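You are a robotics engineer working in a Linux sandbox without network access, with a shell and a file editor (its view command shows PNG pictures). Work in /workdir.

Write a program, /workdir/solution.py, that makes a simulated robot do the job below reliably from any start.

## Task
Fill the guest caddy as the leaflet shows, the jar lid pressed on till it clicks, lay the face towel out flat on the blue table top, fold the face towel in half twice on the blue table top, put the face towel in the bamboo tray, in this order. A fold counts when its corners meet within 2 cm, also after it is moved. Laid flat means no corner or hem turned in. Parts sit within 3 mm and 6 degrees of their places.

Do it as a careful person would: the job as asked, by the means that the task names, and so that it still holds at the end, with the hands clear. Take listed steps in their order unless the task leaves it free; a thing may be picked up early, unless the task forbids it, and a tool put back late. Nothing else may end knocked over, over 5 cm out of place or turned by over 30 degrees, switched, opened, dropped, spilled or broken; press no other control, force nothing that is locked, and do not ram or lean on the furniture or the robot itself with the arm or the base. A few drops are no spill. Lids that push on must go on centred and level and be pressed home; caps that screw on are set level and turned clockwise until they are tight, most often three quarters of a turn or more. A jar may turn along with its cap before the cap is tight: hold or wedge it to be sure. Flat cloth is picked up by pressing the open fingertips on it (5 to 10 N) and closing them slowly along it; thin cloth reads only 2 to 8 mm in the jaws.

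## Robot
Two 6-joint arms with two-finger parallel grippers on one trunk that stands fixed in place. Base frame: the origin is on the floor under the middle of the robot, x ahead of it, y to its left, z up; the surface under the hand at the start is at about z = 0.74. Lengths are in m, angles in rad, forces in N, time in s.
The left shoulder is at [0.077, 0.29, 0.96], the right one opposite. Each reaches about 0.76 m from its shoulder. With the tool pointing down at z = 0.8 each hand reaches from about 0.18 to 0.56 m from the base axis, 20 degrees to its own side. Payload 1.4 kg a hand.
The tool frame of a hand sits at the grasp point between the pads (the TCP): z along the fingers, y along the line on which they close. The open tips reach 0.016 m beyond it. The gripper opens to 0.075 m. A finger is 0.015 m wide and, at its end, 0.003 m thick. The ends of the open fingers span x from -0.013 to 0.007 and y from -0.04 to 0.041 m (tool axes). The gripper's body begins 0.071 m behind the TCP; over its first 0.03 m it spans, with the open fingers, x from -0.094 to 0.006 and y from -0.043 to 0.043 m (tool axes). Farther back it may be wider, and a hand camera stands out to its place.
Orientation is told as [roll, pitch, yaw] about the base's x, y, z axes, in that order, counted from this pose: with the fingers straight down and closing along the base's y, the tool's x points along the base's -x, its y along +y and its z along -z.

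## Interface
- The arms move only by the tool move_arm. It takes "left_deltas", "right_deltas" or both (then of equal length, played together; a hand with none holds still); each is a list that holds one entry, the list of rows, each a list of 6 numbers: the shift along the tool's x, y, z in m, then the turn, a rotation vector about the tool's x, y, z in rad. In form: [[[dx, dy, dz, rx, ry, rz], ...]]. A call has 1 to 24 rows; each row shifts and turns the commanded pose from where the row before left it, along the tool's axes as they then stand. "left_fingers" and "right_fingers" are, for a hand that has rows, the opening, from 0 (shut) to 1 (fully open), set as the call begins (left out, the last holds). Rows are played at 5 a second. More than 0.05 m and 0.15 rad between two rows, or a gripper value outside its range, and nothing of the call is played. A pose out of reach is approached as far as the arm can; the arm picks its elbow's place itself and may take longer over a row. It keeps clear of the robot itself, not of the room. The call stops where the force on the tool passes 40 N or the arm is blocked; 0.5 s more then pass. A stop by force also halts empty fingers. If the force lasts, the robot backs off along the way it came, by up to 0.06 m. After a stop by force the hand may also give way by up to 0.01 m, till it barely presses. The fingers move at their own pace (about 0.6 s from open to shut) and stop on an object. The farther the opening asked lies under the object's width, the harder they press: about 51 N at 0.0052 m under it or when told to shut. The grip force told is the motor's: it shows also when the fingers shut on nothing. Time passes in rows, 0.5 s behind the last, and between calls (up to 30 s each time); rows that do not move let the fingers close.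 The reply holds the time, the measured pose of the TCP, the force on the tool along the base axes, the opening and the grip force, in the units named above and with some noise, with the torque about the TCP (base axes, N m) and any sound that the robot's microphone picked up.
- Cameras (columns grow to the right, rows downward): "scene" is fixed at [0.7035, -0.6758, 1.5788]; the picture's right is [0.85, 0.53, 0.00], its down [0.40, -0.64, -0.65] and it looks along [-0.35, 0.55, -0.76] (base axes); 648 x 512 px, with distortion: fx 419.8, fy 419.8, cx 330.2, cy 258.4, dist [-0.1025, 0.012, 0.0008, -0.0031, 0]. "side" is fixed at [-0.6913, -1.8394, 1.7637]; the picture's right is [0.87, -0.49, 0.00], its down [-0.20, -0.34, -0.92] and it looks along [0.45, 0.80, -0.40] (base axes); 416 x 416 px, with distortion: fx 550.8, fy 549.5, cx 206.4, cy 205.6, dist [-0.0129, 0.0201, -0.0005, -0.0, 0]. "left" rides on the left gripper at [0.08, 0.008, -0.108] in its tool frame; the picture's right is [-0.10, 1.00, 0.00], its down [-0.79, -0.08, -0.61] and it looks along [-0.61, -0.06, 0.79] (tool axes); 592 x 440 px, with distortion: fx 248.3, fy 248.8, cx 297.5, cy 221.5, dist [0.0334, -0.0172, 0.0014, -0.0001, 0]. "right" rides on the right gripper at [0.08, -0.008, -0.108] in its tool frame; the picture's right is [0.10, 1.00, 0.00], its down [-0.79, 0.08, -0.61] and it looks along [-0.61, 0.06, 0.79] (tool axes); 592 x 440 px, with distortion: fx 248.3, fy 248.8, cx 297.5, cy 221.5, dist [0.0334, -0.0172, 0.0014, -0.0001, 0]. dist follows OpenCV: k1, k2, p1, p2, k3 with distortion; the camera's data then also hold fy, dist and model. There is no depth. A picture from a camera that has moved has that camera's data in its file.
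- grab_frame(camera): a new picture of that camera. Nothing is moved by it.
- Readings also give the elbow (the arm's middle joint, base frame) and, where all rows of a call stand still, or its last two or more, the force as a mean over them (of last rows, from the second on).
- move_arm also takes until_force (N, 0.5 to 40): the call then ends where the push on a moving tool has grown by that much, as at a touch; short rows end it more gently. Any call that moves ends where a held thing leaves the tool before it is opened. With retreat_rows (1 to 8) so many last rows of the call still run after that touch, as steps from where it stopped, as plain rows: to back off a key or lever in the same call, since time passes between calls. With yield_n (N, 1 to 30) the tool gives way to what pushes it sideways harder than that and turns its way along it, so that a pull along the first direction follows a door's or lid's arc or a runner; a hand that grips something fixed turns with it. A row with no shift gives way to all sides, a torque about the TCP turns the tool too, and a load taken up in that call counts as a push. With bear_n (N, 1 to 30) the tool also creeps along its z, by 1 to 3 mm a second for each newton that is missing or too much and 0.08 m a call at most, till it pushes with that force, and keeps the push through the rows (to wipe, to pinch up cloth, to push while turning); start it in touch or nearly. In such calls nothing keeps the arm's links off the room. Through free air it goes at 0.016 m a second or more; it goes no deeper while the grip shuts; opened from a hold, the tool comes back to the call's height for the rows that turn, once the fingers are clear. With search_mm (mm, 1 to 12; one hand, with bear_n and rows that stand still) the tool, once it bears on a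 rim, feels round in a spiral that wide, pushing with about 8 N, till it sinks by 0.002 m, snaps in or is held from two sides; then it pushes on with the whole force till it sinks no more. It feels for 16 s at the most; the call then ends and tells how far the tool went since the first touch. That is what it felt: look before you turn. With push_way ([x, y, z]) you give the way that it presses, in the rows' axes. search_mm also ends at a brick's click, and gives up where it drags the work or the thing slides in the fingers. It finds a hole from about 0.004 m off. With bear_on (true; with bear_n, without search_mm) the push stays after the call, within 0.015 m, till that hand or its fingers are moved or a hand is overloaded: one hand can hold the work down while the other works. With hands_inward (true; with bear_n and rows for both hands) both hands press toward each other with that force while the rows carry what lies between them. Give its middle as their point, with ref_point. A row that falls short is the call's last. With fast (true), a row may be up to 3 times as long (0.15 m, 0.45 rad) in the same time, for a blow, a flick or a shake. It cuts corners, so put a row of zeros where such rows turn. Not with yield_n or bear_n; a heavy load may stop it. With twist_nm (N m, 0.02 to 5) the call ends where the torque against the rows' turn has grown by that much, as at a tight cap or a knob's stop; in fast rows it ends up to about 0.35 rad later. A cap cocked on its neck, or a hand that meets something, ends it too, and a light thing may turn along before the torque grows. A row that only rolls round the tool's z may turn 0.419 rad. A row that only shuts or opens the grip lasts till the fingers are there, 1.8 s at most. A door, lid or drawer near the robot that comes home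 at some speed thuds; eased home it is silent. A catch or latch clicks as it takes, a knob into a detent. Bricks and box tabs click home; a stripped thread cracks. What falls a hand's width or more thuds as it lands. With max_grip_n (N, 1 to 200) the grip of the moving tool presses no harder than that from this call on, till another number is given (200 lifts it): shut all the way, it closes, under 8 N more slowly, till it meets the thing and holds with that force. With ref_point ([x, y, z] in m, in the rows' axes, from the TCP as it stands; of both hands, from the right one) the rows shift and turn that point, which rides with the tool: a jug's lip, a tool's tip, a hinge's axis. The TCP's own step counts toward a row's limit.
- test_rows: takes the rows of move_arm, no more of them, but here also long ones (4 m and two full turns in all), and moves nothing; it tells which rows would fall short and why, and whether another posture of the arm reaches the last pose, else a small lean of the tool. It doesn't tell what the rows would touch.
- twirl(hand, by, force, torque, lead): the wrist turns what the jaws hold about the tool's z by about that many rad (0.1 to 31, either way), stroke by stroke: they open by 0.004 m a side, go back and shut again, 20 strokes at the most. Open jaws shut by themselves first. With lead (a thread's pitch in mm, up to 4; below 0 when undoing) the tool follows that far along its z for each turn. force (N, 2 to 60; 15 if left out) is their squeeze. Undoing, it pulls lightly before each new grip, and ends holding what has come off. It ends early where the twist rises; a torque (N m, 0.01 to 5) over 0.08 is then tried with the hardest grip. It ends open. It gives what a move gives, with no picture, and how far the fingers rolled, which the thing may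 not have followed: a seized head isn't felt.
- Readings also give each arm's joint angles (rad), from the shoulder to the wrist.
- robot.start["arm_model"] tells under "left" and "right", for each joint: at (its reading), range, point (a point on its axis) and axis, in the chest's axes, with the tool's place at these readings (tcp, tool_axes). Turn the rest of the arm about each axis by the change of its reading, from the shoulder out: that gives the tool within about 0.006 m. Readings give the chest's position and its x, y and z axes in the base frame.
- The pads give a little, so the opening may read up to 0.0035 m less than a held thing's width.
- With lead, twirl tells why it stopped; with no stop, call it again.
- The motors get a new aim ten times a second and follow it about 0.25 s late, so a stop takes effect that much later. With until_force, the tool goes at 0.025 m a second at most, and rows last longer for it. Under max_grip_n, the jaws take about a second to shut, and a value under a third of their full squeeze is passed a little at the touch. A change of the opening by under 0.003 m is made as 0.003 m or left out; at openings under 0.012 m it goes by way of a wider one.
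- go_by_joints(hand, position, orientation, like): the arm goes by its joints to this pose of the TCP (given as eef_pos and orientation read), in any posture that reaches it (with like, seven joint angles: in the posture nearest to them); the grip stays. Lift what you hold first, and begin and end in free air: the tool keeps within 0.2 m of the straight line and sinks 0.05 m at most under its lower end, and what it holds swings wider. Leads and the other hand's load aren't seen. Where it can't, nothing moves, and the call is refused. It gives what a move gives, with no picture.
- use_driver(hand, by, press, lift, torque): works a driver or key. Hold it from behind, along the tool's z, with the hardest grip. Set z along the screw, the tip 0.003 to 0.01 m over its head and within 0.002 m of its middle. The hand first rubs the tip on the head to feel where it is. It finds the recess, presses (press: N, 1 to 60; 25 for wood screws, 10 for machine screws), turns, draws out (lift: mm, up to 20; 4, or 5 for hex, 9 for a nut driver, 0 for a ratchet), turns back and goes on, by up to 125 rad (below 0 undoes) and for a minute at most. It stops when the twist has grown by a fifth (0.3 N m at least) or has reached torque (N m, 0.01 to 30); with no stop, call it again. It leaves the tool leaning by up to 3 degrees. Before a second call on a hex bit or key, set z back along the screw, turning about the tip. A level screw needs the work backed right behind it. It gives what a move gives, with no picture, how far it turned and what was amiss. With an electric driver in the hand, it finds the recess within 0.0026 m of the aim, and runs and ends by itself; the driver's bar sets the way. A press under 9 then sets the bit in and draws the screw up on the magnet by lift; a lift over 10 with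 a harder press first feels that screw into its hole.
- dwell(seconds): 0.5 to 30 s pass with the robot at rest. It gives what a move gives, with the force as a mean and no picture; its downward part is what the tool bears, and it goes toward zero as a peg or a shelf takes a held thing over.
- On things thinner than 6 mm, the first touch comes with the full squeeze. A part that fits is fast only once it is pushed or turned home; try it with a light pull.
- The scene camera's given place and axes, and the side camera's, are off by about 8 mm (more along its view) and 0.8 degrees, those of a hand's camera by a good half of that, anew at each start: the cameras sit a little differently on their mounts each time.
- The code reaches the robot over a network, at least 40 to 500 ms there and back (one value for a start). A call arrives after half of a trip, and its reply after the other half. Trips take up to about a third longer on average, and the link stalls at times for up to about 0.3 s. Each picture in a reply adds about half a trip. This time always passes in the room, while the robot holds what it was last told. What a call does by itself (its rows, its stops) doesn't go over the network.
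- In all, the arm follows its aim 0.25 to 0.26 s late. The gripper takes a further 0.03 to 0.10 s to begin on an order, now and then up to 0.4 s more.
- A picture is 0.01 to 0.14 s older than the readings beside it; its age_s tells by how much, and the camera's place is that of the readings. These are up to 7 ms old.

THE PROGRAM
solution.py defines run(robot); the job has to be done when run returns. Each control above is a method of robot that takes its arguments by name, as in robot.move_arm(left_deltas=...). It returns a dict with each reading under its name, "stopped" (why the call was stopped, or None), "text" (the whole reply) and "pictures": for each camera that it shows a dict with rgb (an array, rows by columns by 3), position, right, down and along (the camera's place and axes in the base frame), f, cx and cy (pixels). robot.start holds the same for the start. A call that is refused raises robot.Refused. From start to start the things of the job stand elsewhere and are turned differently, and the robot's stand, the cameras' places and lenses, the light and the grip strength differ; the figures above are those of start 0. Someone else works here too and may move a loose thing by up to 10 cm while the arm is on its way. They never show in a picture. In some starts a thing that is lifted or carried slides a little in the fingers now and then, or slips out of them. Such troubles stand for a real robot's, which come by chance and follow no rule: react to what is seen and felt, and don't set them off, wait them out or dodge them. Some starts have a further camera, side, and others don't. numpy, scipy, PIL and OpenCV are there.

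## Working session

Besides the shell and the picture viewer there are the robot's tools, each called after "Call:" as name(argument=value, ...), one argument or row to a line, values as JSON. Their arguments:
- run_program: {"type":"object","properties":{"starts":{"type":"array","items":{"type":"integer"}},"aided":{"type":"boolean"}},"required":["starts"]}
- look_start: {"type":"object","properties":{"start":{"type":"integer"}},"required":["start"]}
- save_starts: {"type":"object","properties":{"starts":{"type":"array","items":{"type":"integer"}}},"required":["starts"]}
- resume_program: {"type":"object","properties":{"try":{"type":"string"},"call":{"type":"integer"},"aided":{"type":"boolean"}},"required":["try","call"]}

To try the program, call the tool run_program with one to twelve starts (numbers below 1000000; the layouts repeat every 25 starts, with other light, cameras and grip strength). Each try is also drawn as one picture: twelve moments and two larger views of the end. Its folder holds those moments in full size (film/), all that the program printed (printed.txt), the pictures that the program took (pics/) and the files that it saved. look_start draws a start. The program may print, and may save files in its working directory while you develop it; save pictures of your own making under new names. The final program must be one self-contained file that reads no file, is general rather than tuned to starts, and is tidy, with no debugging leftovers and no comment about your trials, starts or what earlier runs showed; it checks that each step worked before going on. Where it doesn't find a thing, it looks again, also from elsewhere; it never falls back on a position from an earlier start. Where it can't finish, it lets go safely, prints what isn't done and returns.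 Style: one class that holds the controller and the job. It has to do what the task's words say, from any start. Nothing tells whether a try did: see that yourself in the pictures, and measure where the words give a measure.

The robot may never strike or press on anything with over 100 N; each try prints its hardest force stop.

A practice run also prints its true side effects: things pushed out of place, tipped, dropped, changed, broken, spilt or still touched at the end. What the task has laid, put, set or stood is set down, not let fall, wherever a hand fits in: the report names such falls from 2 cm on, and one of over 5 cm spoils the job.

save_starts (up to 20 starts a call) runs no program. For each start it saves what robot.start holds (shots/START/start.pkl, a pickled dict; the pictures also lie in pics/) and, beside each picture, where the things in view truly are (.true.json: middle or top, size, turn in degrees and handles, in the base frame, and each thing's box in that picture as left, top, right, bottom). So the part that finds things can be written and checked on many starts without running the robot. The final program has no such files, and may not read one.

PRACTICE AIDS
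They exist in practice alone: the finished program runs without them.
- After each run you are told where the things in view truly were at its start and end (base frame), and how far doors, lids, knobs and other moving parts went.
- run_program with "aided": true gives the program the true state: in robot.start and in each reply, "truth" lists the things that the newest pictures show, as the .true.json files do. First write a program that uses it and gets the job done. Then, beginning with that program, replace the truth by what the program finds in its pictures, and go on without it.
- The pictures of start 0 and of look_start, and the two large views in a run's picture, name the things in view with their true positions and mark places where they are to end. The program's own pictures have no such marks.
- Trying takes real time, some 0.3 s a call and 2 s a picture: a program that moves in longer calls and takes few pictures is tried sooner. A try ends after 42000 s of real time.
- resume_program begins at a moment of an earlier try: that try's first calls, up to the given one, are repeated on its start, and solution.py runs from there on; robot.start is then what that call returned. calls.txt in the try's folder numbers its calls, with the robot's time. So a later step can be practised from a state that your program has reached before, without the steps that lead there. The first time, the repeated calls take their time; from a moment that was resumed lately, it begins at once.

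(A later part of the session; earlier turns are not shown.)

```bash
cd /workdir; cat src/57_plan.py src/60_find.py; cat dev/harness.py
```

```text
    # ------------------------------------------------------------------------ choosing poses

    def solids(self, *but):
        return [solid_of(name, thing) for name, thing in self.things.items()
                if name not in but and name not in self.held] + [self.leaflet] * bool(self.leaflet)

    def reaches(self, hand, *poses, opening=OPENING):
        """Whether the arm takes these poses with something to spare."""
        arm = self.true_arm(hand)
        for p, axes in poses:
            if norm(p - 0.22 * axes[:, 2] - arm.points[1]) > 0.56:
                return False
            q, miss = reach(arm, p, axes, 0.08)
            if (miss > 5e-4 or body_gap(self.arms[hand], q, opening) < 0.0
                    or inverse(arm, p + 0.012 * unit(p - arm.points[1]), axes, q, 0.08)[1] > 5e-4):
                return False
        return True

    def room(self, hand, pose, opening, rise, solids):
        """The gap that a hand keeps on its way down to a pose; -1 where it cannot get there."""
        poses = [raised(pose, height) for height in {0.0, rise / 2, rise}]
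        least = min(gaps(hand_points(*pose, opening), solids).min() for pose in poses)
        return least if least > 0 and self.reaches(hand, *poses, opening=opening) else -1.0

    def apart(self, poses, opening=OPENING):
        return arms_gap(self.arms, {hand: reach(self.true_arm(hand), *poses[hand])[0]
                                    for hand in HANDS}, opening)

    def bearing(self, hand, p):
        return heading(at(p, 0.0) - self.arms[hand].points[0])

    def lifted(self, hand, pose, level):
        """The pose raised to a level, and drawn in or out as far as the arm needs for that."""
        p, axes = pose
        inward = unit(at(self.arms[hand].points[0] - p, 0.0))
        for pull in sorted(np.arange(-0.08, 0.2, 0.02), key=abs):
            high = at(p, max(p[2], level)) + pull * inward, axes
            if self.reaches(hand, high):
                return high
        return pose

    def leeway(self, paths, opening):
        """By how much moving hands keep farther from things than they should; below 0 if not."""
        routes = self.routes(paths, 0.02)
        arms = {hand: self.true_arm(hand) for hand in HANDS}
        angles, solids, table = {hand: self.angles(hand) for hand in HANDS}, self.solids(), []
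        solids += [self.heap] * bool(self.heap) + [TOP] * bool(self.held)
        for stage in zip(*routes.values()):
            angles.update(zip(routes, stage))
            row = [[arms_gap(self.arms, angles, opening) + 0.01]]
            for hand in routes:
                p, axes, joints, _ = forward(arms[hand], angles[hand])
                points = [hand_points(p, axes, opening)] + [
                    (np.vstack(SHAPES[name].bodies) @ grip.axes.T + grip.p) @ axes.T + p
                    for name, grip in self.held.items() if grip.hand == hand]
                row += [[body_gap(self.arms[hand], angles[hand], opening) + 0.01],
                        gaps(np.vstack(points), solids), gaps(joints[3:], solids) - 0.04]
            table.append(np.concatenate(row))
        wanted = np.minimum(0.02, np.minimum(table[0], table[-1]) - 0.004)
        return (np.array(table) - wanted).min()

    def ways(self, goals):
        """Paths to the goals, the lowest first; a part is rather carried round things than over."""
        yield {hand: [goal] for hand, goal in goals.items()}
        if self.held and list(goals) == ["left"]:
            (p, axes), (end, end_axes) = self.pose("left"), goals["left"]
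            aside = at(turned_left(unit((end - p)[:2])), 0.0)
            for shift, share in product((0.0, 0.05, -0.05, 0.1, -0.1), (0.7, 0.5, 0.3, 0.0)):
                spot = p + share * (end - p) + shift * aside
                turned = rot(share * rotvec(end_axes @ axes.T)) @ axes
                via = [(at(spot, z), turned) for z in (p[2], max(p[2], end[2]))]
                if spot[0] > self.near_edge() + 0.03 and self.reaches("left", *via):
                    yield {"left": [*via, goals["left"]]}
        for level in np.arange(0.8, 1.01, 0.02) if self.held else (0.82, 0.86, 0.9, 0.95, 1.0):
            yield {hand: [self.lifted(hand, pose, level) for pose in (self.pose(hand), goal)] + [goal]
                   for hand, goal in goals.items()}

    def near_edge(self):
        return max(self.table_front or 0.0, STAND.half[0] - 0.02)

    def travel(self, goals, opening=None):
        """Takes hands to their poses by the lowest way that is clear."""
        fingers = None if opening is None else dict.fromkeys(goals, opening)
        width = opening or max(self.reading[hand + "_opening"] for hand in goals)
        for _ in range(2):
            ways = []
            for paths in self.ways(goals):
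                ways.append((self.leeway(paths, width), paths))
                if ways[-1][0] >= 0:
                    break
            leeway, paths = max(ways, key=lambda way: way[0])
            if leeway < -0.012 and len(goals) > 1:
                self.park("left")
                self.travel({"right": goals["right"]}, opening)
                return self.travel({"left": goals["left"]}, opening)
            if leeway < -0.012:
                raise Trouble("no clear way for the " + " and ".join(goals) + " hand")
            stop = self.move(paths, 0.02 if self.held else 0.035, fingers=fingers)
            if not stop or all(norm(self.pose(hand)[0] - goals[hand][0]) < 0.012 for hand in goals):
                return
            if "out of reach" not in stop:
                break
        raise Trouble(stop)

    def vantage(self, hand, points):
        """A pose from which the hand's camera shows most of the points, steeply and from near."""
        place, camera = self.cameras[hand]
        shoulder = self.arms[hand].points[0]
        facing, poses, costs = self.bearing(hand, points.mean(0)), [], []
        spots = np.array([at(shoulder + far * yawed(facing + swing)[:, 0], z) for far, swing, z in product(
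            np.arange(0.2, 0.56, 0.04), (-0.6, -0.3, 0.0, 0.3, 0.6), (0.92, 0.96, 1.0, 1.04, 1.08))])
        for yaw, pitch in product(np.arange(-1.6, 1.61, 0.4), (-0.15, 0.0, 0.15, 0.3, 0.45)):
            axes = tool_axes(facing + yaw, pitch)
            eyes = spots + axes @ place
            rays = points - eyes[:, None]
            x, y, depth = np.moveaxis(rays @ axes @ camera.T, -1, 0)
            x, y = np.abs(x) / np.maximum(depth, 0.01), y / np.maximum(depth, 0.01)
            shown = (x < 1.1) & (np.abs(y) < 0.82) & ((y < -0.15) | (x > np.minimum(0.55 + 0.75 * y, 0.8)))
            cost = 3 * (1 - shown.mean(1)) + (norm(rays[..., :2]) / -rays[..., 2]).mean(1) \
                + norm(rays).mean(1)
            poses += [(spot, axes) for spot in spots]
            costs += list(np.where(eyes[:, 0] > STAND.half[0] + 0.01, cost, np.inf))
        return next(poses[i] for i in np.argsort(costs)
                    if self.room(hand, poses[i], OPENING, 0.0, self.solids()) > 0.025)

    def rest_pose(self, hand):
        return np.array([0.29, SIDE[hand] * 0.42, 0.99]), tool_axes(SIDE[hand] * 0.3, 0.05)

    def park(self, *hands):
        """Takes empty hands out to their own sides."""
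        goals = {hand: self.rest_pose(hand) for hand in hands
                 if norm(self.pose(hand)[0] - self.rest_pose(hand)[0]) > 0.03}
        if goals:
            if arms_gap(self.arms, {hand: self.angles(hand) for hand in HANDS}, OPENING) < 0.025:
                self.move({hand: [self.lifted(hand, (p + [0.0, SIDE[hand] * 0.03, 0.02], axes), 0.0)]
                           for hand in HANDS for p, axes in [self.pose(hand)]}, step=0.015)
            self.travel(goals, OPENING)

    # ------------------------------------------------------------------------ finding things

    def survey(self, hands, shift=0.0):
        """Pictures from the hands' lookouts, or from beside them."""
        views = []
        for lookouts in zip(*(LOOKOUTS[hand] for hand in hands)):
            self.travel({hand: self.lifted(hand, (at([x + 0.4 * shift, y - SIDE[hand] * shift], 0.99),
                                                  tool_axes(yaw + 4 * shift, pitch)), 0.0)
                         for hand, (x, y, yaw, pitch) in zip(hands, lookouts)},
                        None if self.held else OPENING)
            views += [self.look(hand) for hand in hands]
        for view in views:
            self.place_camera(view)
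        return views

    def see_room(self, views):
        """Finds the table's front edge and the leaflet."""
        table, _ = plan_map(views, [colour_mask(view, ["table"]) for view in views], TABLE)
        white, _ = plan_map(views, [colour_mask(view, ["white"]) for view in views], TABLE)
        beyond, _ = plan_map(views, [view.light < -0.45 for view in views], TABLE)
        ahead = PLAN[..., 0] - self.things["caddy"].p[0]
        front = straight_edge(beyond * (ahead < -0.1), table)
        leaflet = straight_edge(table * (ahead > 0.0), white)
        if front is not None:
            self.table_front = front[:, 0].max()
        if leaflet is not None:
            self.leaflet = leaflet_solid(leaflet, table)

    def level(self, name, xy, tilt=0.0):
        """The height of what a part at this place rests on."""
        seat, caddy = self.seat(name), solid_of("caddy", self.things["caddy"])
        if (not tilt and norm(xy[:2] - seat.p[:2]) < 0.007
                and set(HOLDS[name].bed) <= {"caddy", *self.seated}):
            return seat.p[2]
        return TABLE + 2 * caddy.half[2] * (gaps(at(xy, TABLE + 0.01)[None], [caddy])[0] < 0)

    def appearance(self, view, name, z):
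        """The shape that a part shows as it stands at a level, and the mask of what hides it."""
        if z != self.seat(name).p[2]:
            return name, self.covered(view, name)
        return "sunken " * (name != "lid") + name, self.covered(view, name, *HOLDS[name].bed)

    def see_part(self, views, name, near=None):
        """Finds a part, anywhere or near a place; tells if it did.  After a mishap it may lie on
        its side."""
        def allowed(x, y):
            point = np.array([[x, y, TABLE + 0.01]])
            return (self.near_edge() < x < self.things["caddy"].p[0] + 0.2 and -0.3 < y < 0.68
                    and gaps(point, self.solids(*SHAPES)).min() > 0.0
                    and (near is None or norm(point[0, :2] - near[:2]) < 0.16))

        def seeds(view, z, tilt):
            if z == seat.p[2]:
                return [(*seat.p[:2], yaw_of(seat.axes))]
            return [seed for seed in blob_seeds(view, name, self.covered(view, name), allowed, z, tilt)
                    if z == TABLE or self.level(name, np.array(seed)) > TABLE]

        def best_near(view, poses, z, tilt):
            looks, hidden = self.appearance(view, name, z)
            return locate(view, looks, poses, hidden, z, tilt)

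        best, seat = Record(score=0.55), self.seat(name)
        stances = [(z, 0.0) for z in (TABLE, TABLE + SHAPES["caddy"].size[2], seat.p[2])]
        for z, tilt in stances + FALLEN * (self.had_mishap and name in TOPPLES):
            found = []
            for view in views:
                thing = best_near(view, seeds(view, z, tilt), z, tilt)
                if (thing and thing.score > 0.4 and all(norm(thing.p - other.p) > 0.01 for other in found)
                        and (0.0 < tilt < 1.5 or self.level(name, thing.seed, tilt) == z)):
                    found.append(thing)
            for thing in found:
                again = [best_near(view, [thing.seed], z, tilt) for view in views]
                scores = [a.score if norm(a.p - thing.p) < 0.02 else 0.0 for a in again if a]
                thing.score = np.mean(sorted(scores)[-2:]) - 0.03 * bool(tilt)
                if thing.score > best.score:
                    best = self.things[name] = thing
        return best.score > 0.55

    def fit_standing(self, view, name, tilt=0.004, height=0.0007):
        """The fit of a part whose tilt and height are so uncertain."""
        thing, turn = self.things[name], 0.1 if SHAPES[name].period else 1e-4
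        spread = np.diag([tilt, tilt, turn, 0.004, 0.004, height]) ** 2
        looks, hidden = self.appearance(view, name, thing.p[2])
        return fit_closely(view, looks, thing.p, thing.axes, spread, hidden)

    def fit_part(self, view, name, least=0.4):
        """Sharpens a part's place by its outline in a near view; tells if it fits.  After a mishap
        it may ride on an edge."""
        thing = self.things[name]
        if lies(name, thing):
            return self.fit_fallen(view, name, least)
        fit = self.fit_standing(view, name)
        if fit.share < 0.6 and self.had_mishap:
            leaning = self.fit_standing(view, name, 0.2, 0.004)
            if leaning.share > 0.7 and tilt_of(leaning.axes) > 0.1:
                self.things[name] = as_fitted(name, leaning)
                return True
        if fit.share > least:
            self.things[name] = Record(p=at(fit.p, thing.p[2]), axes=yawed(fit.twist[2]) @ thing.axes)
        return fit.share > least

    def fit_fallen(self, view, name, least):
        """Like fit_part; it also finds how far the part leans, and which end is its top."""
        thing, length = self.things[name], SHAPES[name].size[2]
        flat = thing.p[2] < TABLE + SHAPES[name].size[0] + 0.006 and tilt_of(thing.axes) > 1.47
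        if flat:
            thing = posed(name, (*(thing.p + length / 2 * thing.axes[:, 2])[:2], yaw_of(thing.axes)),
                          TABLE, np.pi / 2)
        tilt, height = (0.02, 0.001) if flat else (0.15, 0.004)
        spread = np.diag([tilt, tilt, 0.15, 0.005, 0.005, height]) ** 2
        starts = [(thing.p, thing.axes), (thing.p + length * thing.axes[:, 2], thing.axes * [-1, 1, -1])]
        fit = max((fit_closely(view, name, *start, spread, self.covered(view, name))
                   for start in starts[:1 + (tilt_of(thing.axes) > 1.3)]), key=lambda fit: fit.count)
        if fit.share > least:
            self.things[name] = as_fitted(name, fit)
        return fit.share > least

    def find(self, names, hands=("left",)):
        """Looks for things from ever new places till all are found, and for other lost parts."""
        for shift in (0.0, 0.05, -0.05):
            views = self.survey(hands, shift)
            yellow, _ = plan_map(views, [colour_mask(view, ["towel"]) for view in views], CLOTH)
            self.cloth = PLAN[::10, ::10][yellow[::10, ::10] > 0.35]
            if "caddy" in self.things:
                if self.leaflet is None or self.table_front is None:
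                    self.see_room(views)
                for name in SEATS:
                    if name not in self.things:
                        self.see_part(views, name)
            if all(name in self.things for name in names):
                return
        raise Trouble("cannot find the " + ", ".join(n for n in names if n not in self.things))


# ============================================================================ DEV HARNESS
import pickle, time, traceback, inspect
np.set_printoptions(precision=3, suppress=True, linewidth=200)
_LOG = open('log.txt', 'w')
_T = [0.0, 0]; EXTRA = {}
def log(*a):
    print('[%d %.0f]' % (_T[1], _T[0]), *a, file=_LOG, flush=True)
class Tap:
    def __init__(s, robot):
        s.r = robot; s.start = robot.start; s.Refused = robot.Refused; s.calls = []; s.truth = robot.start.get('truth')
    def __getattr__(s, name):
        f = getattr(s.r, name)
        def call(**kw):
            t0 = time.process_time()
            r = f(**kw)
            _T[1] += 1; _T[0] = r.get('time_s', _T[0])
            if r.get('truth'): s.truth = r['truth']
            rr = dict(r)
            if r.get('pictures'):
                rr['pictures'] = {c: {**p, 'rgb': cv2.imencode('.png', np.ascontiguousarray(p['rgb']))[1]} for c, p in r['pictures'].items()}
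            s.calls.append((name, kw, rr))
            if r.get('stopped'): log('STOP', r['stopped'])
            for line in r['text'].split('\n'):
                if 'heard' in line or 'first touch' in line or 'out of reach' in line: log('TEXT', line[:300])
            return r
        return call
    def thing(s, name):
        return next((t for t in s.truth or [] if t['name'] == name), None)
def tapped(main):
    def run(robot):
        tap = Tap(robot)
        try:
            main(tap)
        except Exception:
            log(traceback.format_exc()); print(traceback.format_exc()[-90:])
        pickle.dump(dict(start=robot.start, calls=tap.calls, **EXTRA), open('log.pkl', 'wb'))
    return run
```

```bash
cd /workdir/dev; ./seq.sh 054; ./lg.sh 053 'near |TROUBLE f1|see_towel|STEP f1' 230 128 | sed -n 28,48p
```

```text
115: lay@39(0.97) lay@65(1.0) f1@98(14,11,11,14) down@165(0.42) tug@166(0.42) lay@190(0.47) lay@219(0.99) f1@251(9,9,8,8) lay@304(0.57) lay@330(0.59) lay@359(0.99) lay@385(1.0) END(w421) 
151: lay@40(0.94) lay@65(0.96) lay@90(1.0) lay@120(0.99) f1@153(11,25,25,11) ! lay@165(0.52) ! down@168(0.52) lay@196(0.51) lay@223(1.0) f1@251(9,3,3,9) lay@376(0.58) END(w349) 
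156: down@31(0.48) tug@32(0.48) lay@58(1.0) ! f1@82(26,21,21,26) ! down@86(0.3) lay@124(0.74) lay@152(1.0) f1@183(10,20,20,10) lay@277(0.49) lay@306(1.0) f1@340(11,8,8,11) END(w300) 
165: ! lay@36(0.17) ! down@41(0.59) ! tug@54(0.59) ! down@57(0.59) down@82(0.28) tug@83(0.28) down@107(0.41) tug@108(0.41) down@132(0.39) tug@133(0.39) ! lay@160(0.39) ! down@163(0.41) lay@188(0.51) ! lay@201(0.51) ! down@204(0.51) lay@240(0.7) lay@272(0.97) lay@301(1.0) ! lay@334(1.0) ! down@337(1.0) END(w419) 
176: lay@38(0.55) lay@66(0.98) f1@97(6,6,11,11) lay@165(0.61) lay@194(1.0) f1@227(9,9,7,7) lay@375(0.62) END(w377) 
181: down@33(0.49) tug@34(0.49) lay@60(0.99) lay@88(1.0) f1@120(7,9,9,7) lay@191(0.98) lay@223(0.98) f1@255(26,18,18,26) lay@278(0.51) lay@304(0.55) lay@339(1.0) f1@370(2,4,4,2) END(w297) 
190: lay@39(0.99) f1@67(16,25,25,16) down@104(0.42) tug@105(0.42) lay@132(0.53) lay@156(0.57) lay@209(1.0) f1@238(16,18,18,16) down@287(0.49) tug@288(0.49) lay@316(0.69) lay@344(0.99) f1@378(7,7,14,14) END(w23) 
201: lay@45(0.95) lay@80(0.99) f1@112(8,8,5,5) ! down@189(0.52) lay@211(0.5) lay@239(1.0) f1@270(9,9,6,6) ! down@351(0.51) lay@374(0.52) lay@401(1.0) f1@431(7,7,5,5) END(w298) 
206: down@33(0.46) tug@34(0.46) lay@77(1.0) f1@110(7,9,9,7) lay@262(0.52) lay@289(0.58) lay@318(0.98) f1@352(10,10,13,13) END(w301) 
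215: lay@36(0.99) lay@66(1.0) ! f1@89(290,240,240,290) ! down@92(0.95) lay@119(1.0) f1@151(4,16,16,4) ! down@196(0.27) down@214(0.42) tug@215(0.42) lay@240(0.65) lay@271(1.0) f1@301(8,4,4,8) ! down@432(0.27) down@452(0.46) tug@453(0.46) END(w280) 
226: lay@41(0.6) lay@70(0.99) f1@102(10,10,5,5) ! down@260(0.29) down@287(0.66) tug@288(0.66) down@312(0.48) tug@313(0.48) lay@340(0.94) lay@369(0.99) f1@402(4,4,6,6) END(w46) 
231: down@32(0.52) tug@33(0.52) lay@59(1.0) lay@94(1.0) f1@126(6,7,7,6) ! down@400(0.26) down@424(0.47) tug@425(0.47) lay@453(0.66) END(w357) 
[310 661] see_towel neat [] seen 1.00 area 0.0864 [[317,116],[270,-176],[553,-229],[610,61]] sides [296,289,296,298] missing [4,4,4,19] misfit 13 hems [0.2,0.3,2.4]
[318 682] lay.p1 [[327,103,760],[574,45,743],[534,-232,744],[284,-166,779]] open 0.94 near [254,254,259,259] wide 394 [2.7,2.5] [[326,96,759],[285,-160,759]]
[324 701] lay.end [[339,116,746],[624,44,743],[546,-243,743],[263,-160,743]] open 1.0 near [286,294,295,286] wide 415 [30.4,30.6] []
[335 725] look [[339,116,746],[624,44,743],[546,-243,743],[263,-160,743]] open 1.0 near [286,294,295,286] wide 415 [75.0,75.0] []
[335 725] see_towel neat [0] seen 1.00 area 0.0867 [[344,121],[266,-165],[552,-241],[628,43]] sides [296,295,293,294] missing [2,5,5,6] misfit 5 hems [0.0,0.1,0.2]
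[335 725] STEP f1 
[337 731] near left [334,122] [-10,1]
[337 731] TROUBLE f1 the towel is not where it was seen
[338 731] f1.end [[339,116,746],[624,44,743],[546,-243,743],[263,-160,743]] open 1.0 near [286,294,295,286] wide 415 [40.3,40.3] []
[341 734] down.end [[339,116,746],[624,44,743],[546,-243,743],[263,-160,743]] open 1.0 near [286,294,295,286] wide 415 [40.3,40.3] []
[345 741] look [[339,116,746],[624,44,743],[546,-243,743],[263,-160,743]] open 1.0 near [286,294,295,286] wide 415 [75.0,75.0] []
[345 741] see_towel neat [0] seen 1.00 area 0.0867 [[346,119],[267,-167],[551,-244],[628,41]] sides [297,295,295,293] missing [4,5,6,7] misfit 5 hems [0.2,0.3,0.3]
[345 741] STEP f1 
[347 747] near left [332,122] [-14,2]
[347 747] TROUBLE f1 the towel is not where it was seen
[348 747] f1.end [[339,116,746],[624,44,743],[546,-243,743],[263,-160,743]] open 1.0 near [286,294,295,286] wide 415 [40.3,39.5] []
[351 750] down.end [[339,116,746],[624,44,743],[546,-243,743],[263,-160,743]] open 1.0 near [286,294,295,286] wide 415 [40.3,42.6] []
[355 758] look [[339,116,746],[624,44,743],[546,-243,743],[263,-160,743]] open 1.0 near [286,294,295,286] wide 415 [75.0,74.7] []
[355 758] see_towel neat [0] seen 1.00 area 0.0867 [[346,120],[266,-166],[551,-244],[628,41]] sides [297,295,295,292] missing [4,5,6,7] misfit 5 hems [0.2,0.3,0.3]
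[355 758] STEP f1 
[357 764] near left [333,122] [-13,2]
```

```bash
cd /workdir/dev; S=.8 python t_full.py 3 053_128:335:337:347 053_128:333; ./lg.sh 054 'RIDGE|f1\.p1|f1\.end|STEP f1' 220 115 151 | head -40
```

```text
== 115
[79 155] STEP f1 
[89 173] f1.p1 [[542,129,743],[555,-166,743],[300,-170,747],[315,124,743]] open 0.85 near [227,255,255,227] wide 385 [4.0,4.5] [[436,96,756],[429,-148,755]]
[90 173] RIDGE left [[284,121],[587,122]] [438,96,744]
[91 173] RIDGE right [[278,-172],[581,-174]] [429,-148,744]
[98 191] f1.end [[435,119,749],[528,-161,746],[523,-171,743],[447,111,745]] open 0.52 near [14,11,11,14] wide 303 [30.0,30.5] []
[230 440] STEP f1 
[242 461] f1.p1 [[250,-175,743],[496,-216,758],[558,70,743],[305,112,743]] open 0.9 near [249,249,256,256] wide 394 [3.7,4.5] [[433,66,753],[378,-177,756]]
[243 461] RIDGE left [[286,115],[586,65]] [434,65,744]
[244 461] RIDGE right [[230,-174],[524,-227]] [381,-176,744]
[251 480] f1.end [[522,-167,744],[524,-158,763],[446,124,748],[442,117,743]] open 0.52 near [9,9,8,8] wide 301 [29.7,29.5] []
== 151
[131 280] STEP f1 
[144 299] f1.p1 [[561,-20,743],[523,-313,743],[293,-295,743],[305,2,746]] open 0.88 near [257,231,231,257] wide 384 [3.6,3.9] [[431,-34,755],[404,-276,759]]
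[145 299] RIDGE left [[276,-1],[586,-21]] [431,-36,744]
[146 299] RIDGE right [[244,-283],[552,-318]] [400,-275,744]
[153 318] f1.end [[451,-28,748],[457,-325,743],[434,-335,745],[446,-38,743]] open 0.52 near [11,25,25,11] wide 307 [29.6,29.6] []
[234 484] STEP f1 
[243 500] f1.p1 [[308,1,743],[300,-294,755],[542,-302,744],[559,-8,743]] open 0.89 near [251,242,242,251] wide 386 [3.6,3.1] [[434,-27,757],[424,-276,757]]
[244 500] RIDGE left [[277,-2],[585,-5]] [433,-29,744]
[245 500] RIDGE right [[271,-296],[580,-303]] [425,-275,744]
[251 518] f1.end [[444,-31,743],[455,-324,743],[457,-322,749],[453,-31,747]] open 0.51 near [9,3,3,9] wide 293 [29.6,29.9] []
```

View /workdir/view/a.png

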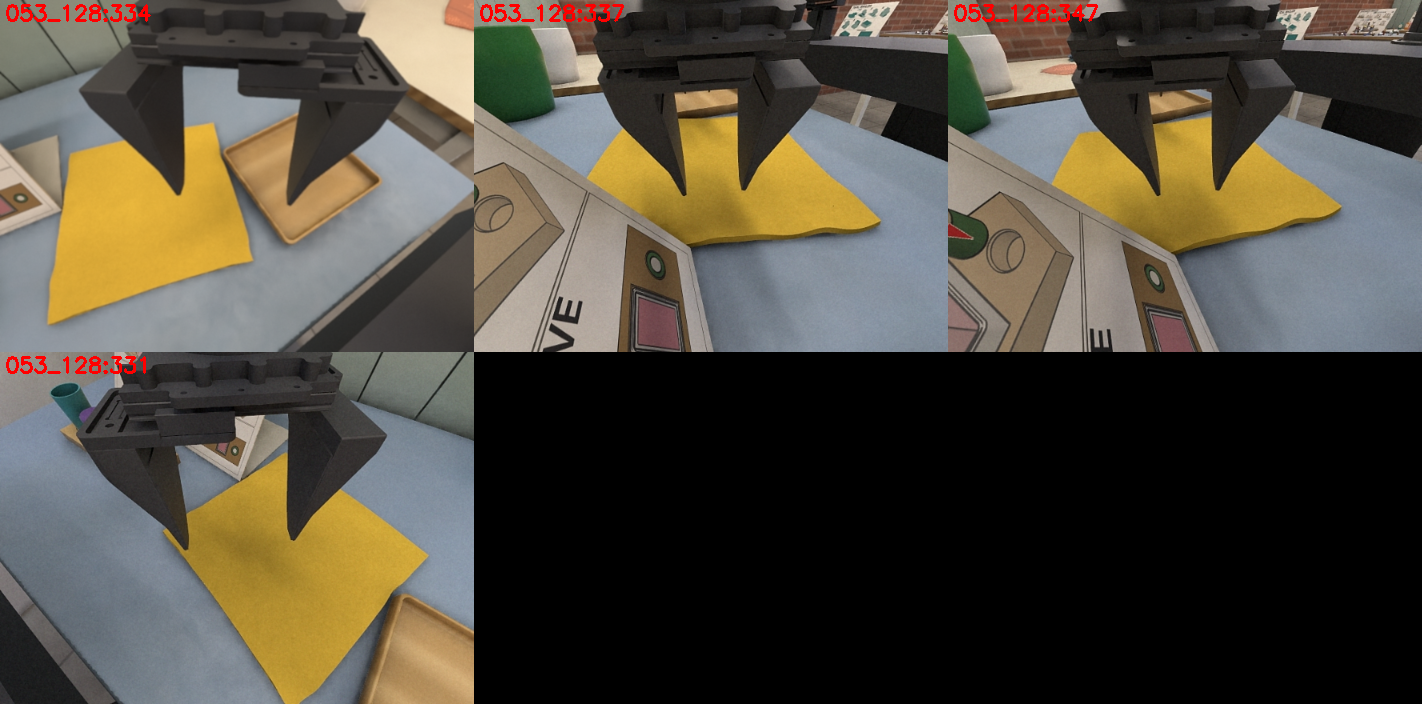

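```bash
cd /workdir/dev; cat t_f2.py t_f3.py t_trial2.py | head -90; ls ../runs | sed 's/_start.*//' | uniq | tr '\n' ' '
```

```text
# corners after each fold, in the towel's frame (x from crease to hems, y to the left), counted from the bottom right corner
import re,glob,ast,sys,numpy as np
def I(v): return '%3d,%3d'%tuple(np.round(v[:2]))
for d in sorted(sum((glob.glob('/workdir/runs/%s_start*'%r) for r in sys.argv[1:]),[])):
    s=d.split('/')[-1].replace('start','')[1:]; o=None; out=''; var=''
    for l in open(d+'/log.txt'):
        if 'VARIANT' in l: var+=' '+re.sub(r"[{}' ]",'',l.split('VARIANT')[1].split(' ',2)[2].strip())
        m=re.match(r'\[(\d+) \d+\] (\S+) (\[\[.*?\]\]) open (\S+) .*wide (\d+) \[(.*?)\] (.*)',l)
        if 'STEP f1' in l:
            k=np.argsort(np.arctan2(*(c-c.mean(0))[:,1::-1].T)); o=np.roll(k,-np.argmin(c[k,:2]@[1,-1])); out=''
        if not m: continue
        c=np.array(ast.literal_eval(m[3]),float)
        if o is None: continue
        BL,BR,TR,TL=c[o]
        if m[2]=='f1.end' and np.linalg.norm(BL-TL)<60:
            u=(BL+TL-BR-TR)[:2]; u/=np.linalg.norm(u); R=np.array([[u[1],-u[0]],u]); out='%s@%s f1 L %s R %s'%(s,m[1],I(R@(TL-BL)[:2]),I(R@(TR-BR)[:2]))
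        if m[2]=='f2.end' and out and int(m[5])<70:
            out+=' | f2 TR %s TL %s BL %s w%s'%(*[I(R@(p-BR)[:2]) for p in (TR,TL,BL)],m[5])
        if m[2]=='tray.end' and out and int(m[5])<70:
            out+=' | tray TR %s TL %s BL %s w%s'%(*[I((p-BR)[:2]) for p in (TR,TL,BL)],m[5])
        if m[2] in('tray.end','END') and out: print(out,var); out=''
# fold 1: lengths of the two halves at the pinch and after laying
import re,glob,ast,sys,numpy as np
N=np.linalg.norm
for d in sorted(sum((glob.glob('/workdir/runs/%s_start*'%r) for r in sys.argv[1:]),[])):
    s=d.split('/')[-1].replace('start','')[1:]; o=None; out=''; c=None; wait=False
    for l in open(d+'/log.txt'):
        m=re.match(r'\[(\d+) \d+\] (\S+) (\[\[.*?\]\]) open (\S+) .*wide (\d+) \[(.*?)\] (.*)',l)
        if 'STEP f1' in l:
            k=np.argsort(np.arctan2(*(c-c.mean(0))[:,1::-1].T)); o=np.roll(k,-np.argmin(c[k,:2]@[1,-1])); c0=c[o]; out=''
        if 'see_towel' in l and wait:
            wait=False; q=re.search(r'(\[\[.*?\]\]) sides',l)
            if q:
                q=np.array(ast.literal_eval(q[1]),float); u=q[0]-q[1]; u/=N(u); a=np.array([u[1],-u[0]]); BL,BR,TR,TL=[(p[:2]-q[0])@a for p in e]
                out+=' | end L b%3d t%3d R b%3d t%3d  z%s yaw %.2f y %3d %3d %s'%(BL,TL,BR,TR,''.join('%3d'%(z-743) for z in e[[0,3,1,2],2]),np.arctan2(a[1],a[0]),(e[3]-e[0])[:2]@u,(e[2]-e[1])[:2]@u,re.search(r'neat (\[.*?\])',l)[1])
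            print(out); out=''
        if not m: continue
        c=np.array(ast.literal_eval(m[3]),float)
        if m[2]=='f1.p1':
            tips=np.array(ast.literal_eval(m[7]),float); p=c[o]; a=(c0[2:].sum(0)-c0[:2].sum(0))[:2]; a/=N(a)
            if len(tips)<2: continue
            out='%s@%s z%s  L n%3d f%3d R n%3d f%3d'%(s,m[1],''.join('%3d'%(z-743) for z in c0[[0,3,1,2],2]),(tips[0]-p[0])[:2]@a,(p[3]-tips[0])[:2]@a,(tips[1]-p[1])[:2]@a,(p[2]-tips[1])[:2]@a)
            out+=' drawn %2d %2d %2d %2d j%s yaw %5.2f'%((p[0]-c0[0])[:2]@a,(c0[3]-p[3])[:2]@a,(p[1]-c0[1])[:2]@a,(c0[2]-p[2])[:2]@a,m[6].replace(' ',''),np.arctan2(a[1],a[0]))
        if m[2]=='f1.end' and out: e=c[o]; wait=True
from t_trial import *
for R in trials(sys.argv[1:],'f2'):
    P=R['P']; u=np.array(R['left']); F=np.array([[u[1],-u[0]],u]); c=[np.array(x,float) for x in R['c']]
    if len(c)<4 or P['o']<.04 and len(c)<5: continue
    def I(v): return '%3d,%3d'%tuple(np.round(F@v[:2]))
    BL,BR,TR,TL=c[3]; e=c[-1]
    print('%s d%2d o%d r%.2f f%d p%.2f %s@%d j%s pre L %s R %s | TR %s TL %s BL %s z%2d %2d'%(P['mode'],P['d']*1e3,P['o']*1e3,P['roll'],P['far']*1e3,R['pitch'],R['run'][4:],R['call'],R['jaws'][2],I(c[0][3]-c[0][0]),I(c[0][2]-c[0][1]),I(TR-BR),I(TL-BR),I(BL-BR),TL[2]-740,BL[2]-740),'BRmoved',I(BR-c[0][1]),('| rel TL %s BL %s'%(I(e[3]-e[1]),I(e[0]-e[1])) if len(c)>4 else ''))
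003 004 005 006 007 008 009 010 011 012 013 014 015 016 017 018 019 020 021 022 023 024 025 026 027 028 029 030 031 032 033 034 035 036 037 038 039 040 041 042 043 044 046 047 048 049 050 051 052 053 054 
```

```bash
cd /workdir/dev; python t_f2.py 036 037 038 039 040 041 042 043 044 046 047 048 049 050 051 052 053 2>&1 | grep f2 | cut -c1-200; python t_trial2.py 054
```

```text
46_26@90 f1 L   6,  6 R  12,  4 | f2 TR   9, -2 TL  23, 20 BL -28,-13 w61  grip:(0.036,0.33,0.7,0.024),inside:0.026
46_56@59 f1 L  12,  6 R  21,  7 | f2 TR  11,  4 TL  22, 34 BL -16, 11 w45  grip:(0.036,0.33,0.33,0.03),inside:0.032
47_15@110 f1 L  11, -1 R   3, -1 | f2 TR   3,  2 TL   2,  3 BL  -4, 16 w16 | tray TR  -6, -8 TL  -6, -9 BL   3, -6 w11  
47_31@99 f1 L  16,  0 R -17,  0 | f2 TR -18,  0 TL  -1,  1 BL -12, 21 w24 | tray TR   1, 15 TL  -2, -4 BL  11,  6 w19  
47_6@80 f1 L  16,  1 R   8,  4 | f2 TR   6,  4 TL  11,  4 BL  -1, 23 w23 | tray TR  -4, -6 TL   0,-15 BL  11, -3 w16  
47_65@152 f1 L   7,  2 R  10,  5 | f2 TR   9,  5 TL   7,  6 BL   4, 21 w21  put_roll:0.55
47_76@140 f1 L  34, -9 R   7,-12 | f2 TR   7,-11 TL  12, -3 BL -47, 21 w64  depth:0.024,inside:0.018
47_81@103 f1 L  13,  4 R   9,  5 | f2 TR   9,  6 TL   8,  7 BL  -3, 26 w26 | tray TR   1,-13 TL   7,-16 BL  23, -7 w24  depth:0.024,inside:0.018
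48_31@113 f1 L   6,  0 R  14,  0 | f2 TR  14,  1 TL  12, -6 BL  10,  7 w14 | tray TR  -6,-12 TL  -8,-17 BL   5,-18 w19  2,1) drops:[(0.17,0.0,((0.16,0.14),(0.115,0.1)),0.42,((0.055,0.045),(0.025,0.028
48_6@98 f1 L   9,  0 R   5,  6 | f2 TR   5,  5 TL  10,  2 BL   2, 20 w20 | tray TR  -5, -5 TL  -6,-16 BL   8,-11 w17  0,2) drops:[(0.21,0.0,((0.2,0.14),(0.14,0.11)),0.42,((0.06,0.05),(0.03,0.028),(0.0
48_76@98 f1 L   5,  5 R   8,  4 | f2 TR   9,  4 TL   8,  4 BL   4, 24 w24 | tray TR  -5, -8 TL  -4,-12 BL   8,-10 w13  1,2) drops:[(0.17,0.0,((0.16,0.14),(0.115,0.1)),0.42,((0.055,0.045),(0.025,0.028)
48_81@118 f1 L   7,  4 R  11,  3 | f2 TR  10,  5 TL   8, -5 BL   8, 14 w19 | tray TR  -5, -9 TL  -6,-13 BL  11,-18 w21  0,1) drops:[(0.23,0.4,((0.21,0.135),(0.13,0.1)),0.6,((0.06,0.045),(0.035,0.022),
49_38@263 f1 L   5,  4 R   8,  7 | f2 TR   7,  8 TL  -6,  3 BL  -4, 15 w16 | tray TR  -5,-11 TL  -6, -5 BL   4, -7 w12 
52_100@360 f1 L   7, -1 R   3,  0 | f2 TR   2,  0 TL   2, -2 BL  -5, 13 w17  opening:0.033,aside:0.0
52_101@278 f1 L  12,  0 R  13,  4 | f2 TR  13,  4 TL   1, -9 BL  -6, 10 w20 | tray TR  -4,-13 TL -12, -5 BL   0, -5 w14  opening:0.039,aside:0.015
52_122@260 f1 L  -6,  9 R   5,  7 | f2 TR   6,  8 TL -13, -5 BL   2, 16 w26 | tray TR  -3, -8 TL -13,  8 BL   5, -8 w24  opening:0.039,aside:0.03
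53_126@394 f1 L   8,-12 R -12,-10 | f2 TR -12, -9 TL -11, 15 BL -17, -3 w24 
53_130@400 f1 L  14,-24 R  41,-30 | f2 TR  40,-34 TL  65,  2 BL  58, -4 w65 | tray TR  48,-20 TL  62,  8 BL  58, -5 w63 
53_132@246 f1 L -29, 15 R   2, 11 | f2 TR   2, 11 TL -23, -7 BL   7, 14 w36 | tray TR   6,  9 TL -20, -4 BL  13, 14 w38 
53_140@437 f1 L   7, -3 R   4,  0 | f2 TR   4,  2 TL   9,  0 BL  12, 21 w25 
53_142@460 f1 L  48,-10 R   3,-15 | f2 TR   4,-12 TL  17,-13 BL -13,  6 w36 | tray TR   4,-16 TL  19,-17 BL -17, -9 w37 
53_142@732 f1 L   4,  4 R   5,  2 | f2 TR   5,  2 TL   7,  2 BL   6, 59 w59 
53_143@350 f1 L   5,  1 R   9,  3 | f2 TR   9,  4 TL   6,  2 BL   6, 20 w21 | tray TR  -7, -9 TL  -7, -9 BL   4, -9 w11 
53_145@523 f1 L   6,  2 R  15,  2 | f2 TR  14,  6 TL  11, -6 BL  12, 11 w17 
Q d 2 o46 r0.25 f45 p0.00 151@303 j4.4 pre L  11,  7 R   4,  6 | TR   3,  7 TL   1,  0 BL  -8, 19 z32 25 BRmoved   1,  1 
C d10 o46 r0.45 f30 p0.60 156@224 j2.4 pre L   2, 13 R  17, 10 | TR  16,  8 TL  12,  5 BL  26,255 z30 23 BRmoved   1,  1 
C d 2 o46 r0.25 f45 p0.45 156@346 j3.1 pre L  11, -2 R   7, -4 | TR   6, -3 TL  14,  0 BL   0, 17 z31 30 BRmoved  -1,-11 
A d10 o46 r0.45 f30 p0.60 156@372 j3.7 pre L  20, -4 R   7, -2 | TR   7, -4 TL  15,  4 BL  -7, 16 z33 24 BRmoved   0, -8 
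A d 2 o46 r0.25 f30 p0.30 156@417 j3.7 pre L  17, -2 R   7, -4 | TR   7, -4 TL  10, -1 BL  -7, 12 z33 25 BRmoved   1, -4 
Q d10 o46 r0.25 f45 p0.15 156@452 j4.6 pre L  16, -1 R   6, -3 | TR   7, -2 TL  11, -1 BL -13,  7 z39 35 BRmoved  -1, -2 
C d 2 o46 r0.33 f45 p0.15 176@117 j3.0 pre L  10,  7 R  -1,  6 | TR   2,  9 TL   1, -7 BL   0, 13 z38 27 BRmoved   1,  4 
C d 2 o46 r0.33 f60 p0.45 181@376 j4.2 pre L   2,  0 R   4,  1 | TR   4,  0 TL   5, -1 BL   2,  6 z38 37 BRmoved  -3, -6 
A d 4 o36 r0.33 f50 p0.45 190@246 j2.3 pre L -11, 12 R  13, 12 | TR  12, 14 TL  13,  1 BL  47,211 z35  5 BRmoved   4, 12 | rel TL  11, -5 BL  46,213
A d 4 o36 r0.33 f50 p0.60 190@386 j3.5 pre L  11, -8 R   6, -4 | TR   7, -2 TL  14,  3 BL   3, 26 z35 32 BRmoved   0, -5 | rel TL  10,-10 BL   2, 12
C d10 o46 r0.30 f45 p0.15 201@140 j4.3 pre L   2,  0 R   6,  6 | TR   5,  5 TL   3,  1 BL   1,  9 z38 39 BRmoved  -1, -4 
B d10 o46 r0.30 f45 p0.30 201@164 j4.7 pre L   2, -1 R   6,  5 | TR   7,  4 TL   2, -5 BL  -2, 19 z40 38 BRmoved  -1, -3 
A d 2 o46 r0.30 f30 p0.15 201@276 j3.9 pre L   6,  0 R   9,  0 | TR   9,  1 TL  12, -2 BL   2, 22 z32 20 BRmoved   2, -3 
Q d 2 o46 r0.25 f60 p0.00 201@296 j4.9 pre L  11, -4 R   9,  1 | TR   9,  0 TL   8,  2 BL  -6, 15 z37 46 BRmoved   1,-14 
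A d 2 o46 r0.33 f60 p0.70 201@330 j3.5 pre L -10,  7 R   9,  2 | TR  10,  2 TL  20, -3 BL  22, 16 z27 24 BRmoved  -1, -5 
Q d10 o46 r0.25 f30 p0.45 206@132 j4.8 pre L   6,  7 R   7,  5 | TR   6,  4 TL   4, 12 BL  -1, 21 z31 22 BRmoved   1, -7 
C d10 o46 r0.33 f60 p0.45 206@156 j3.9 pre L  -2,  5 R   7,  6 | TR   6,  7 TL   7, -5 BL  11, 10 z31 26 BRmoved   1,  1 
A d 4 o36 r0.33 f50 p0.60 215@159 j3.2 pre L   0,  4 R  15,  6 | TR  14,  6 TL   9,  3 BL  -6, 30 z37 43 BRmoved   7,  3 | rel TL  13, -5 BL  10, 19
A d 4 o36 r0.33 f50 p0.60 215@309 j3.2 pre L   4,  1 R   7,  4 | TR   8,  8 TL   9,  4 BL   9, 20 z14 28 BRmoved   5,  2 | rel TL  14,  3 BL  12, 22
A d 4 o36 r0.33 f50 p0.15 226@110 j3.6 pre L   3,  4 R   5,  9 | TR   6,  5 TL   1,  5 BL   0, 15 z33 36 BRmoved   1, -5 | rel TL   2, -6 BL   5, 15
A d 4 o36 r0.33 f50 p0.15 226@410 j3.4 pre L   6,  1 R   4, -2 | TR   4, -1 TL   4, -1 BL  -7, 17 z42 24 BRmoved   1, -2 | rel TL   8,-14 BL  -2,  8
A d 4 o36 r0.33 f50 p0.45 231@134 j5.9 pre L   2, -6 R   6, -3 | TR   7, -2 TL  -3,  2 BL  -2, 13 z29 21 BRmoved   1,  0 | rel TL   3, -8 BL   0, 11
```

```bash
cd /workdir/dev; cat t_trial.py; python t_trial.py tray 054
```

```text
import json,glob,sys,numpy as np
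def trials(runs,kind):
    for d in sorted(sum((glob.glob('/workdir/runs/%s_start*'%r) for r in runs),[])):
        for l in open(d+'/log.txt'):
            if 'TRIAL' in l:
                R=json.loads(l.split('TRIAL',1)[1]); R['run']=d.split('/')[-1].replace('start','')
                if R['kind']==kind and 'jaws' in R: yield R
if __name__=='__main__':
  rows=[]
  for R in trials(sys.argv[2:],sys.argv[1]):
    P=R['P']; u=np.array(R['left']); F=np.array([[u[1],-u[0]],u]); c=[np.array(x,float) for x in R['c']]
    s='%s d%3d in%2d o%2d r%.2f F%d f%2d p%.2f %s@%d j%s'%(P['mode'],P['d']*1e3,P.get('in',0)*1e3,P['o']*1e3,P['roll'],P['F'],P['far']*1e3,R['pitch'],R['run'][4:],R['call'],'/'.join(map(str,R['jaws'])))
    s+=' low'+' '.join('%d,%d'%tuple(l[:2]) for l in R['low'])
    if sys.argv[1]=='f2':
        s+=' pre %d,%d z%d,%d'%(*F@(c[0][3]-c[0][0])[:2],*(c[0][[0,3],2]-743))
        if len(c)>3: s+=' end T-B %d,%d w%d'%(*F@(c[3][3]-c[3][0])[:2],np.linalg.norm(c[3][:,None,:2]-c[3][:,:2],axis=-1).max())
    else:
        s+=' w'+'/'.join('%d'%np.linalg.norm(x[:,None,:2]-x[:,:2],axis=-1).max() for x in c)+' y%s'%((c[0][:,:2]-np.array(R['seen']))@u).round().astype(int).tolist()
    rows.append(s+' P'*('pics' in R))
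  print('\n'.join(sorted(rows)))
A d  0 in 0 o44 r0.60 F7 f40 p0.00 226@448 j13.8/9.1 low-6,6 16,10 w15/10/11 y[17, 16, 16, 3]
A d  0 in 0 o52 r0.60 F7 f40 p0.15 215@407 j2.2 low-8,-3 31,-1 w28/36 y[18, 9, 13, -3] P
A d  0 in 0 o62 r0.60 F7 f40 p0.15 231@263 j4.5 low-7,0 34,8 w24/20 y[7, 19, -1, -1]
A d-12 in 0 o62 r0.45 F4 f55 p0.00 231@198 j5.9 low-7,8 32,12 w13/17 y[11, 10, 2, -3] P
A d-12 in 0 o62 r0.60 F7 f55 p0.15 215@390 j6.1 low-8,-3 28,13 w22/18 y[17, 9, 13, -2] P
A d-12 in 0 o62 r0.75 F4 f55 p0.00 226@246 j8.1 low-6,11 17,15 w38/32 y[6, 37, 16, 2]
B d  0 in 6 o44 r0.45 F7 f40 p0.00 231@213 j7.6/6.2 low-7,-1 -5,0 22,9 w13/14/66 y[9, 10, 3, -2] P
B d  0 in 6 o52 r0.75 F4 f40 p0.00 226@434 j2.6 low-7,8 -1,8 25,25 w24/16 y[22, 14, 13, -1]
B d  0 in 6 o62 r0.45 F4 f55 p0.00 190@431 j4.2 low-11,-2 -4,-2 29,9 w25/20 y[23, 9, 3, 0] P
B d  0 in 6 o62 r0.75 F7 f40 p0.00 226@193 j15.6/8.6 low-8,7 -4,8 20,12 w30/22/75 y[19, 28, 13, 2] P
B d  0 in14 o52 r0.45 F4 f40 p0.15 231@309 j6.4 low-6,0 -5,1 35,15 w23/24 y[0, 16, -3, -4]
B d  0 in14 o62 r0.60 F7 f55 p0.00 231@247 j7.6/7.6 low-6,12 9,0 35,11 w14/21/71 y[9, 10, -2, -2]
B d  0 in14 o62 r0.75 F4 f55 p0.15 231@293 j5.6 low-3,18 9,9 33,13 w22/25 y[-1, 17, -4, -2]
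B d  0 in22 o44 r0.60 F7 f55 p0.15 231@278 j7.0 low-6,15 12,1 34,10 w23/24 y[5, 20, -1, 2]
B d  0 in22 o52 r0.60 F4 f55 p0.15 231@325 j5.6 low-7,21 -4,22 37,19 w24/23 y[-2, 15, -3, -1]
B d  0 in22 o52 r0.75 F4 f55 p0.00 231@181 j7.8/6.2 low-8,11 15,1 37,11 w15/17/71 y[14, 2, -1, -1] P
B d  0 in22 o62 r0.60 F7 f40 p0.15 231@341 j8.1/7.6 low-6,0 -3,0 38,9 w23/18/81 y[-2, 15, -3, -2]
B d-12 in 6 o52 r0.45 F7 f40 p0.00 226@481 j14.3/9.4 low-6,5 -5,6 14,9 w21/17/54 y[18, 22, 21, 2]
B d-12 in 6 o62 r0.75 F4 f55 p0.00 226@212 j12.5/0.0 low-7,12 -6,12 11,16 w27/28/30 y[16, 26, 6, 1] P
C d  0 in 0 o52 r0.60 F4 f55 p0.15 231@359 j4.8 low-6,1 -1,1 10,1 30,8 w31/30 y[1, 15, 25, 0]
C d  0 in 0 o52 r0.75 F4 f55 p0.30 231@376 j3.9 low-6,1 0,1 8,1 30,8 w33/36 y[3, 19, 22, 0]
C d  0 in 0 o52 r0.75 F7 f40 p0.00 226@463 j13.8/3.9 low-6,6 -1,7 17,6 22,11 w25/22/55 y[20, 26, 26, 3]
C d  0 in 0 o62 r0.45 F7 f40 p0.15 215@352 j7.9/7.6 low-9,-3 1,-3 14,-2 35,9 w29/16/15 y[28, 5, 11, 4] P
C d  0 in 0 o62 r0.45 F7 f55 p0.00 226@134 j9.1/8.3 low-6,2 1,0 14,1 36,10 w21/15/8 y[21, 6, 12, 0] P
C d-12 in 0 o52 r0.45 F4 f55 p0.15 215@333 j4.3 low-7,-3 1,-2 10,-1 25,13 w25/25 y[28, 6, 15, 9] P
C d-12 in 0 o62 r0.45 F7 f40 p0.00 226@153 j10.4/7.0 low-8,6 0,6 7,6 21,9 w18/13/82 y[20, 18, 17, 2] P
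Q d  0 in 0 o44 r0.60 F7 f55 p0.00 231@230 j2.5 low-7,20 27,9 w15/14 y[9, 13, 0, -2] P
Q d  0 in 0 o52 r0.45 F7 f40 p0.15 215@375 j6.8 low-7,-3 32,9 w24/16 y[22, 13, 15, 1] P
Q d  0 in 0 o62 r0.45 F4 f40 p0.00 226@233 j3.9 low-6,11 45,18 w31/30 y[15, 26, 6, 1]
Q d-12 in 0 o44 r0.45 F7 f55 p0.00 190@415 j4.2 low-8,-4 17,7 w24/20 y[21, 9, 6, -2] P
Q d-12 in 0 o62 r0.60 F4 f55 p0.00 226@174 j15.3/9.9 low-8,9 19,13 w18/15/24 y[17, 5, 0, 4] P
Q d-12 in 0 o62 r0.60 F7 f40 p0.00 231@163 j7.8/7.0 low-8,-1 21,11 w19/13/13 y[18, 6, 4, -2] P
```

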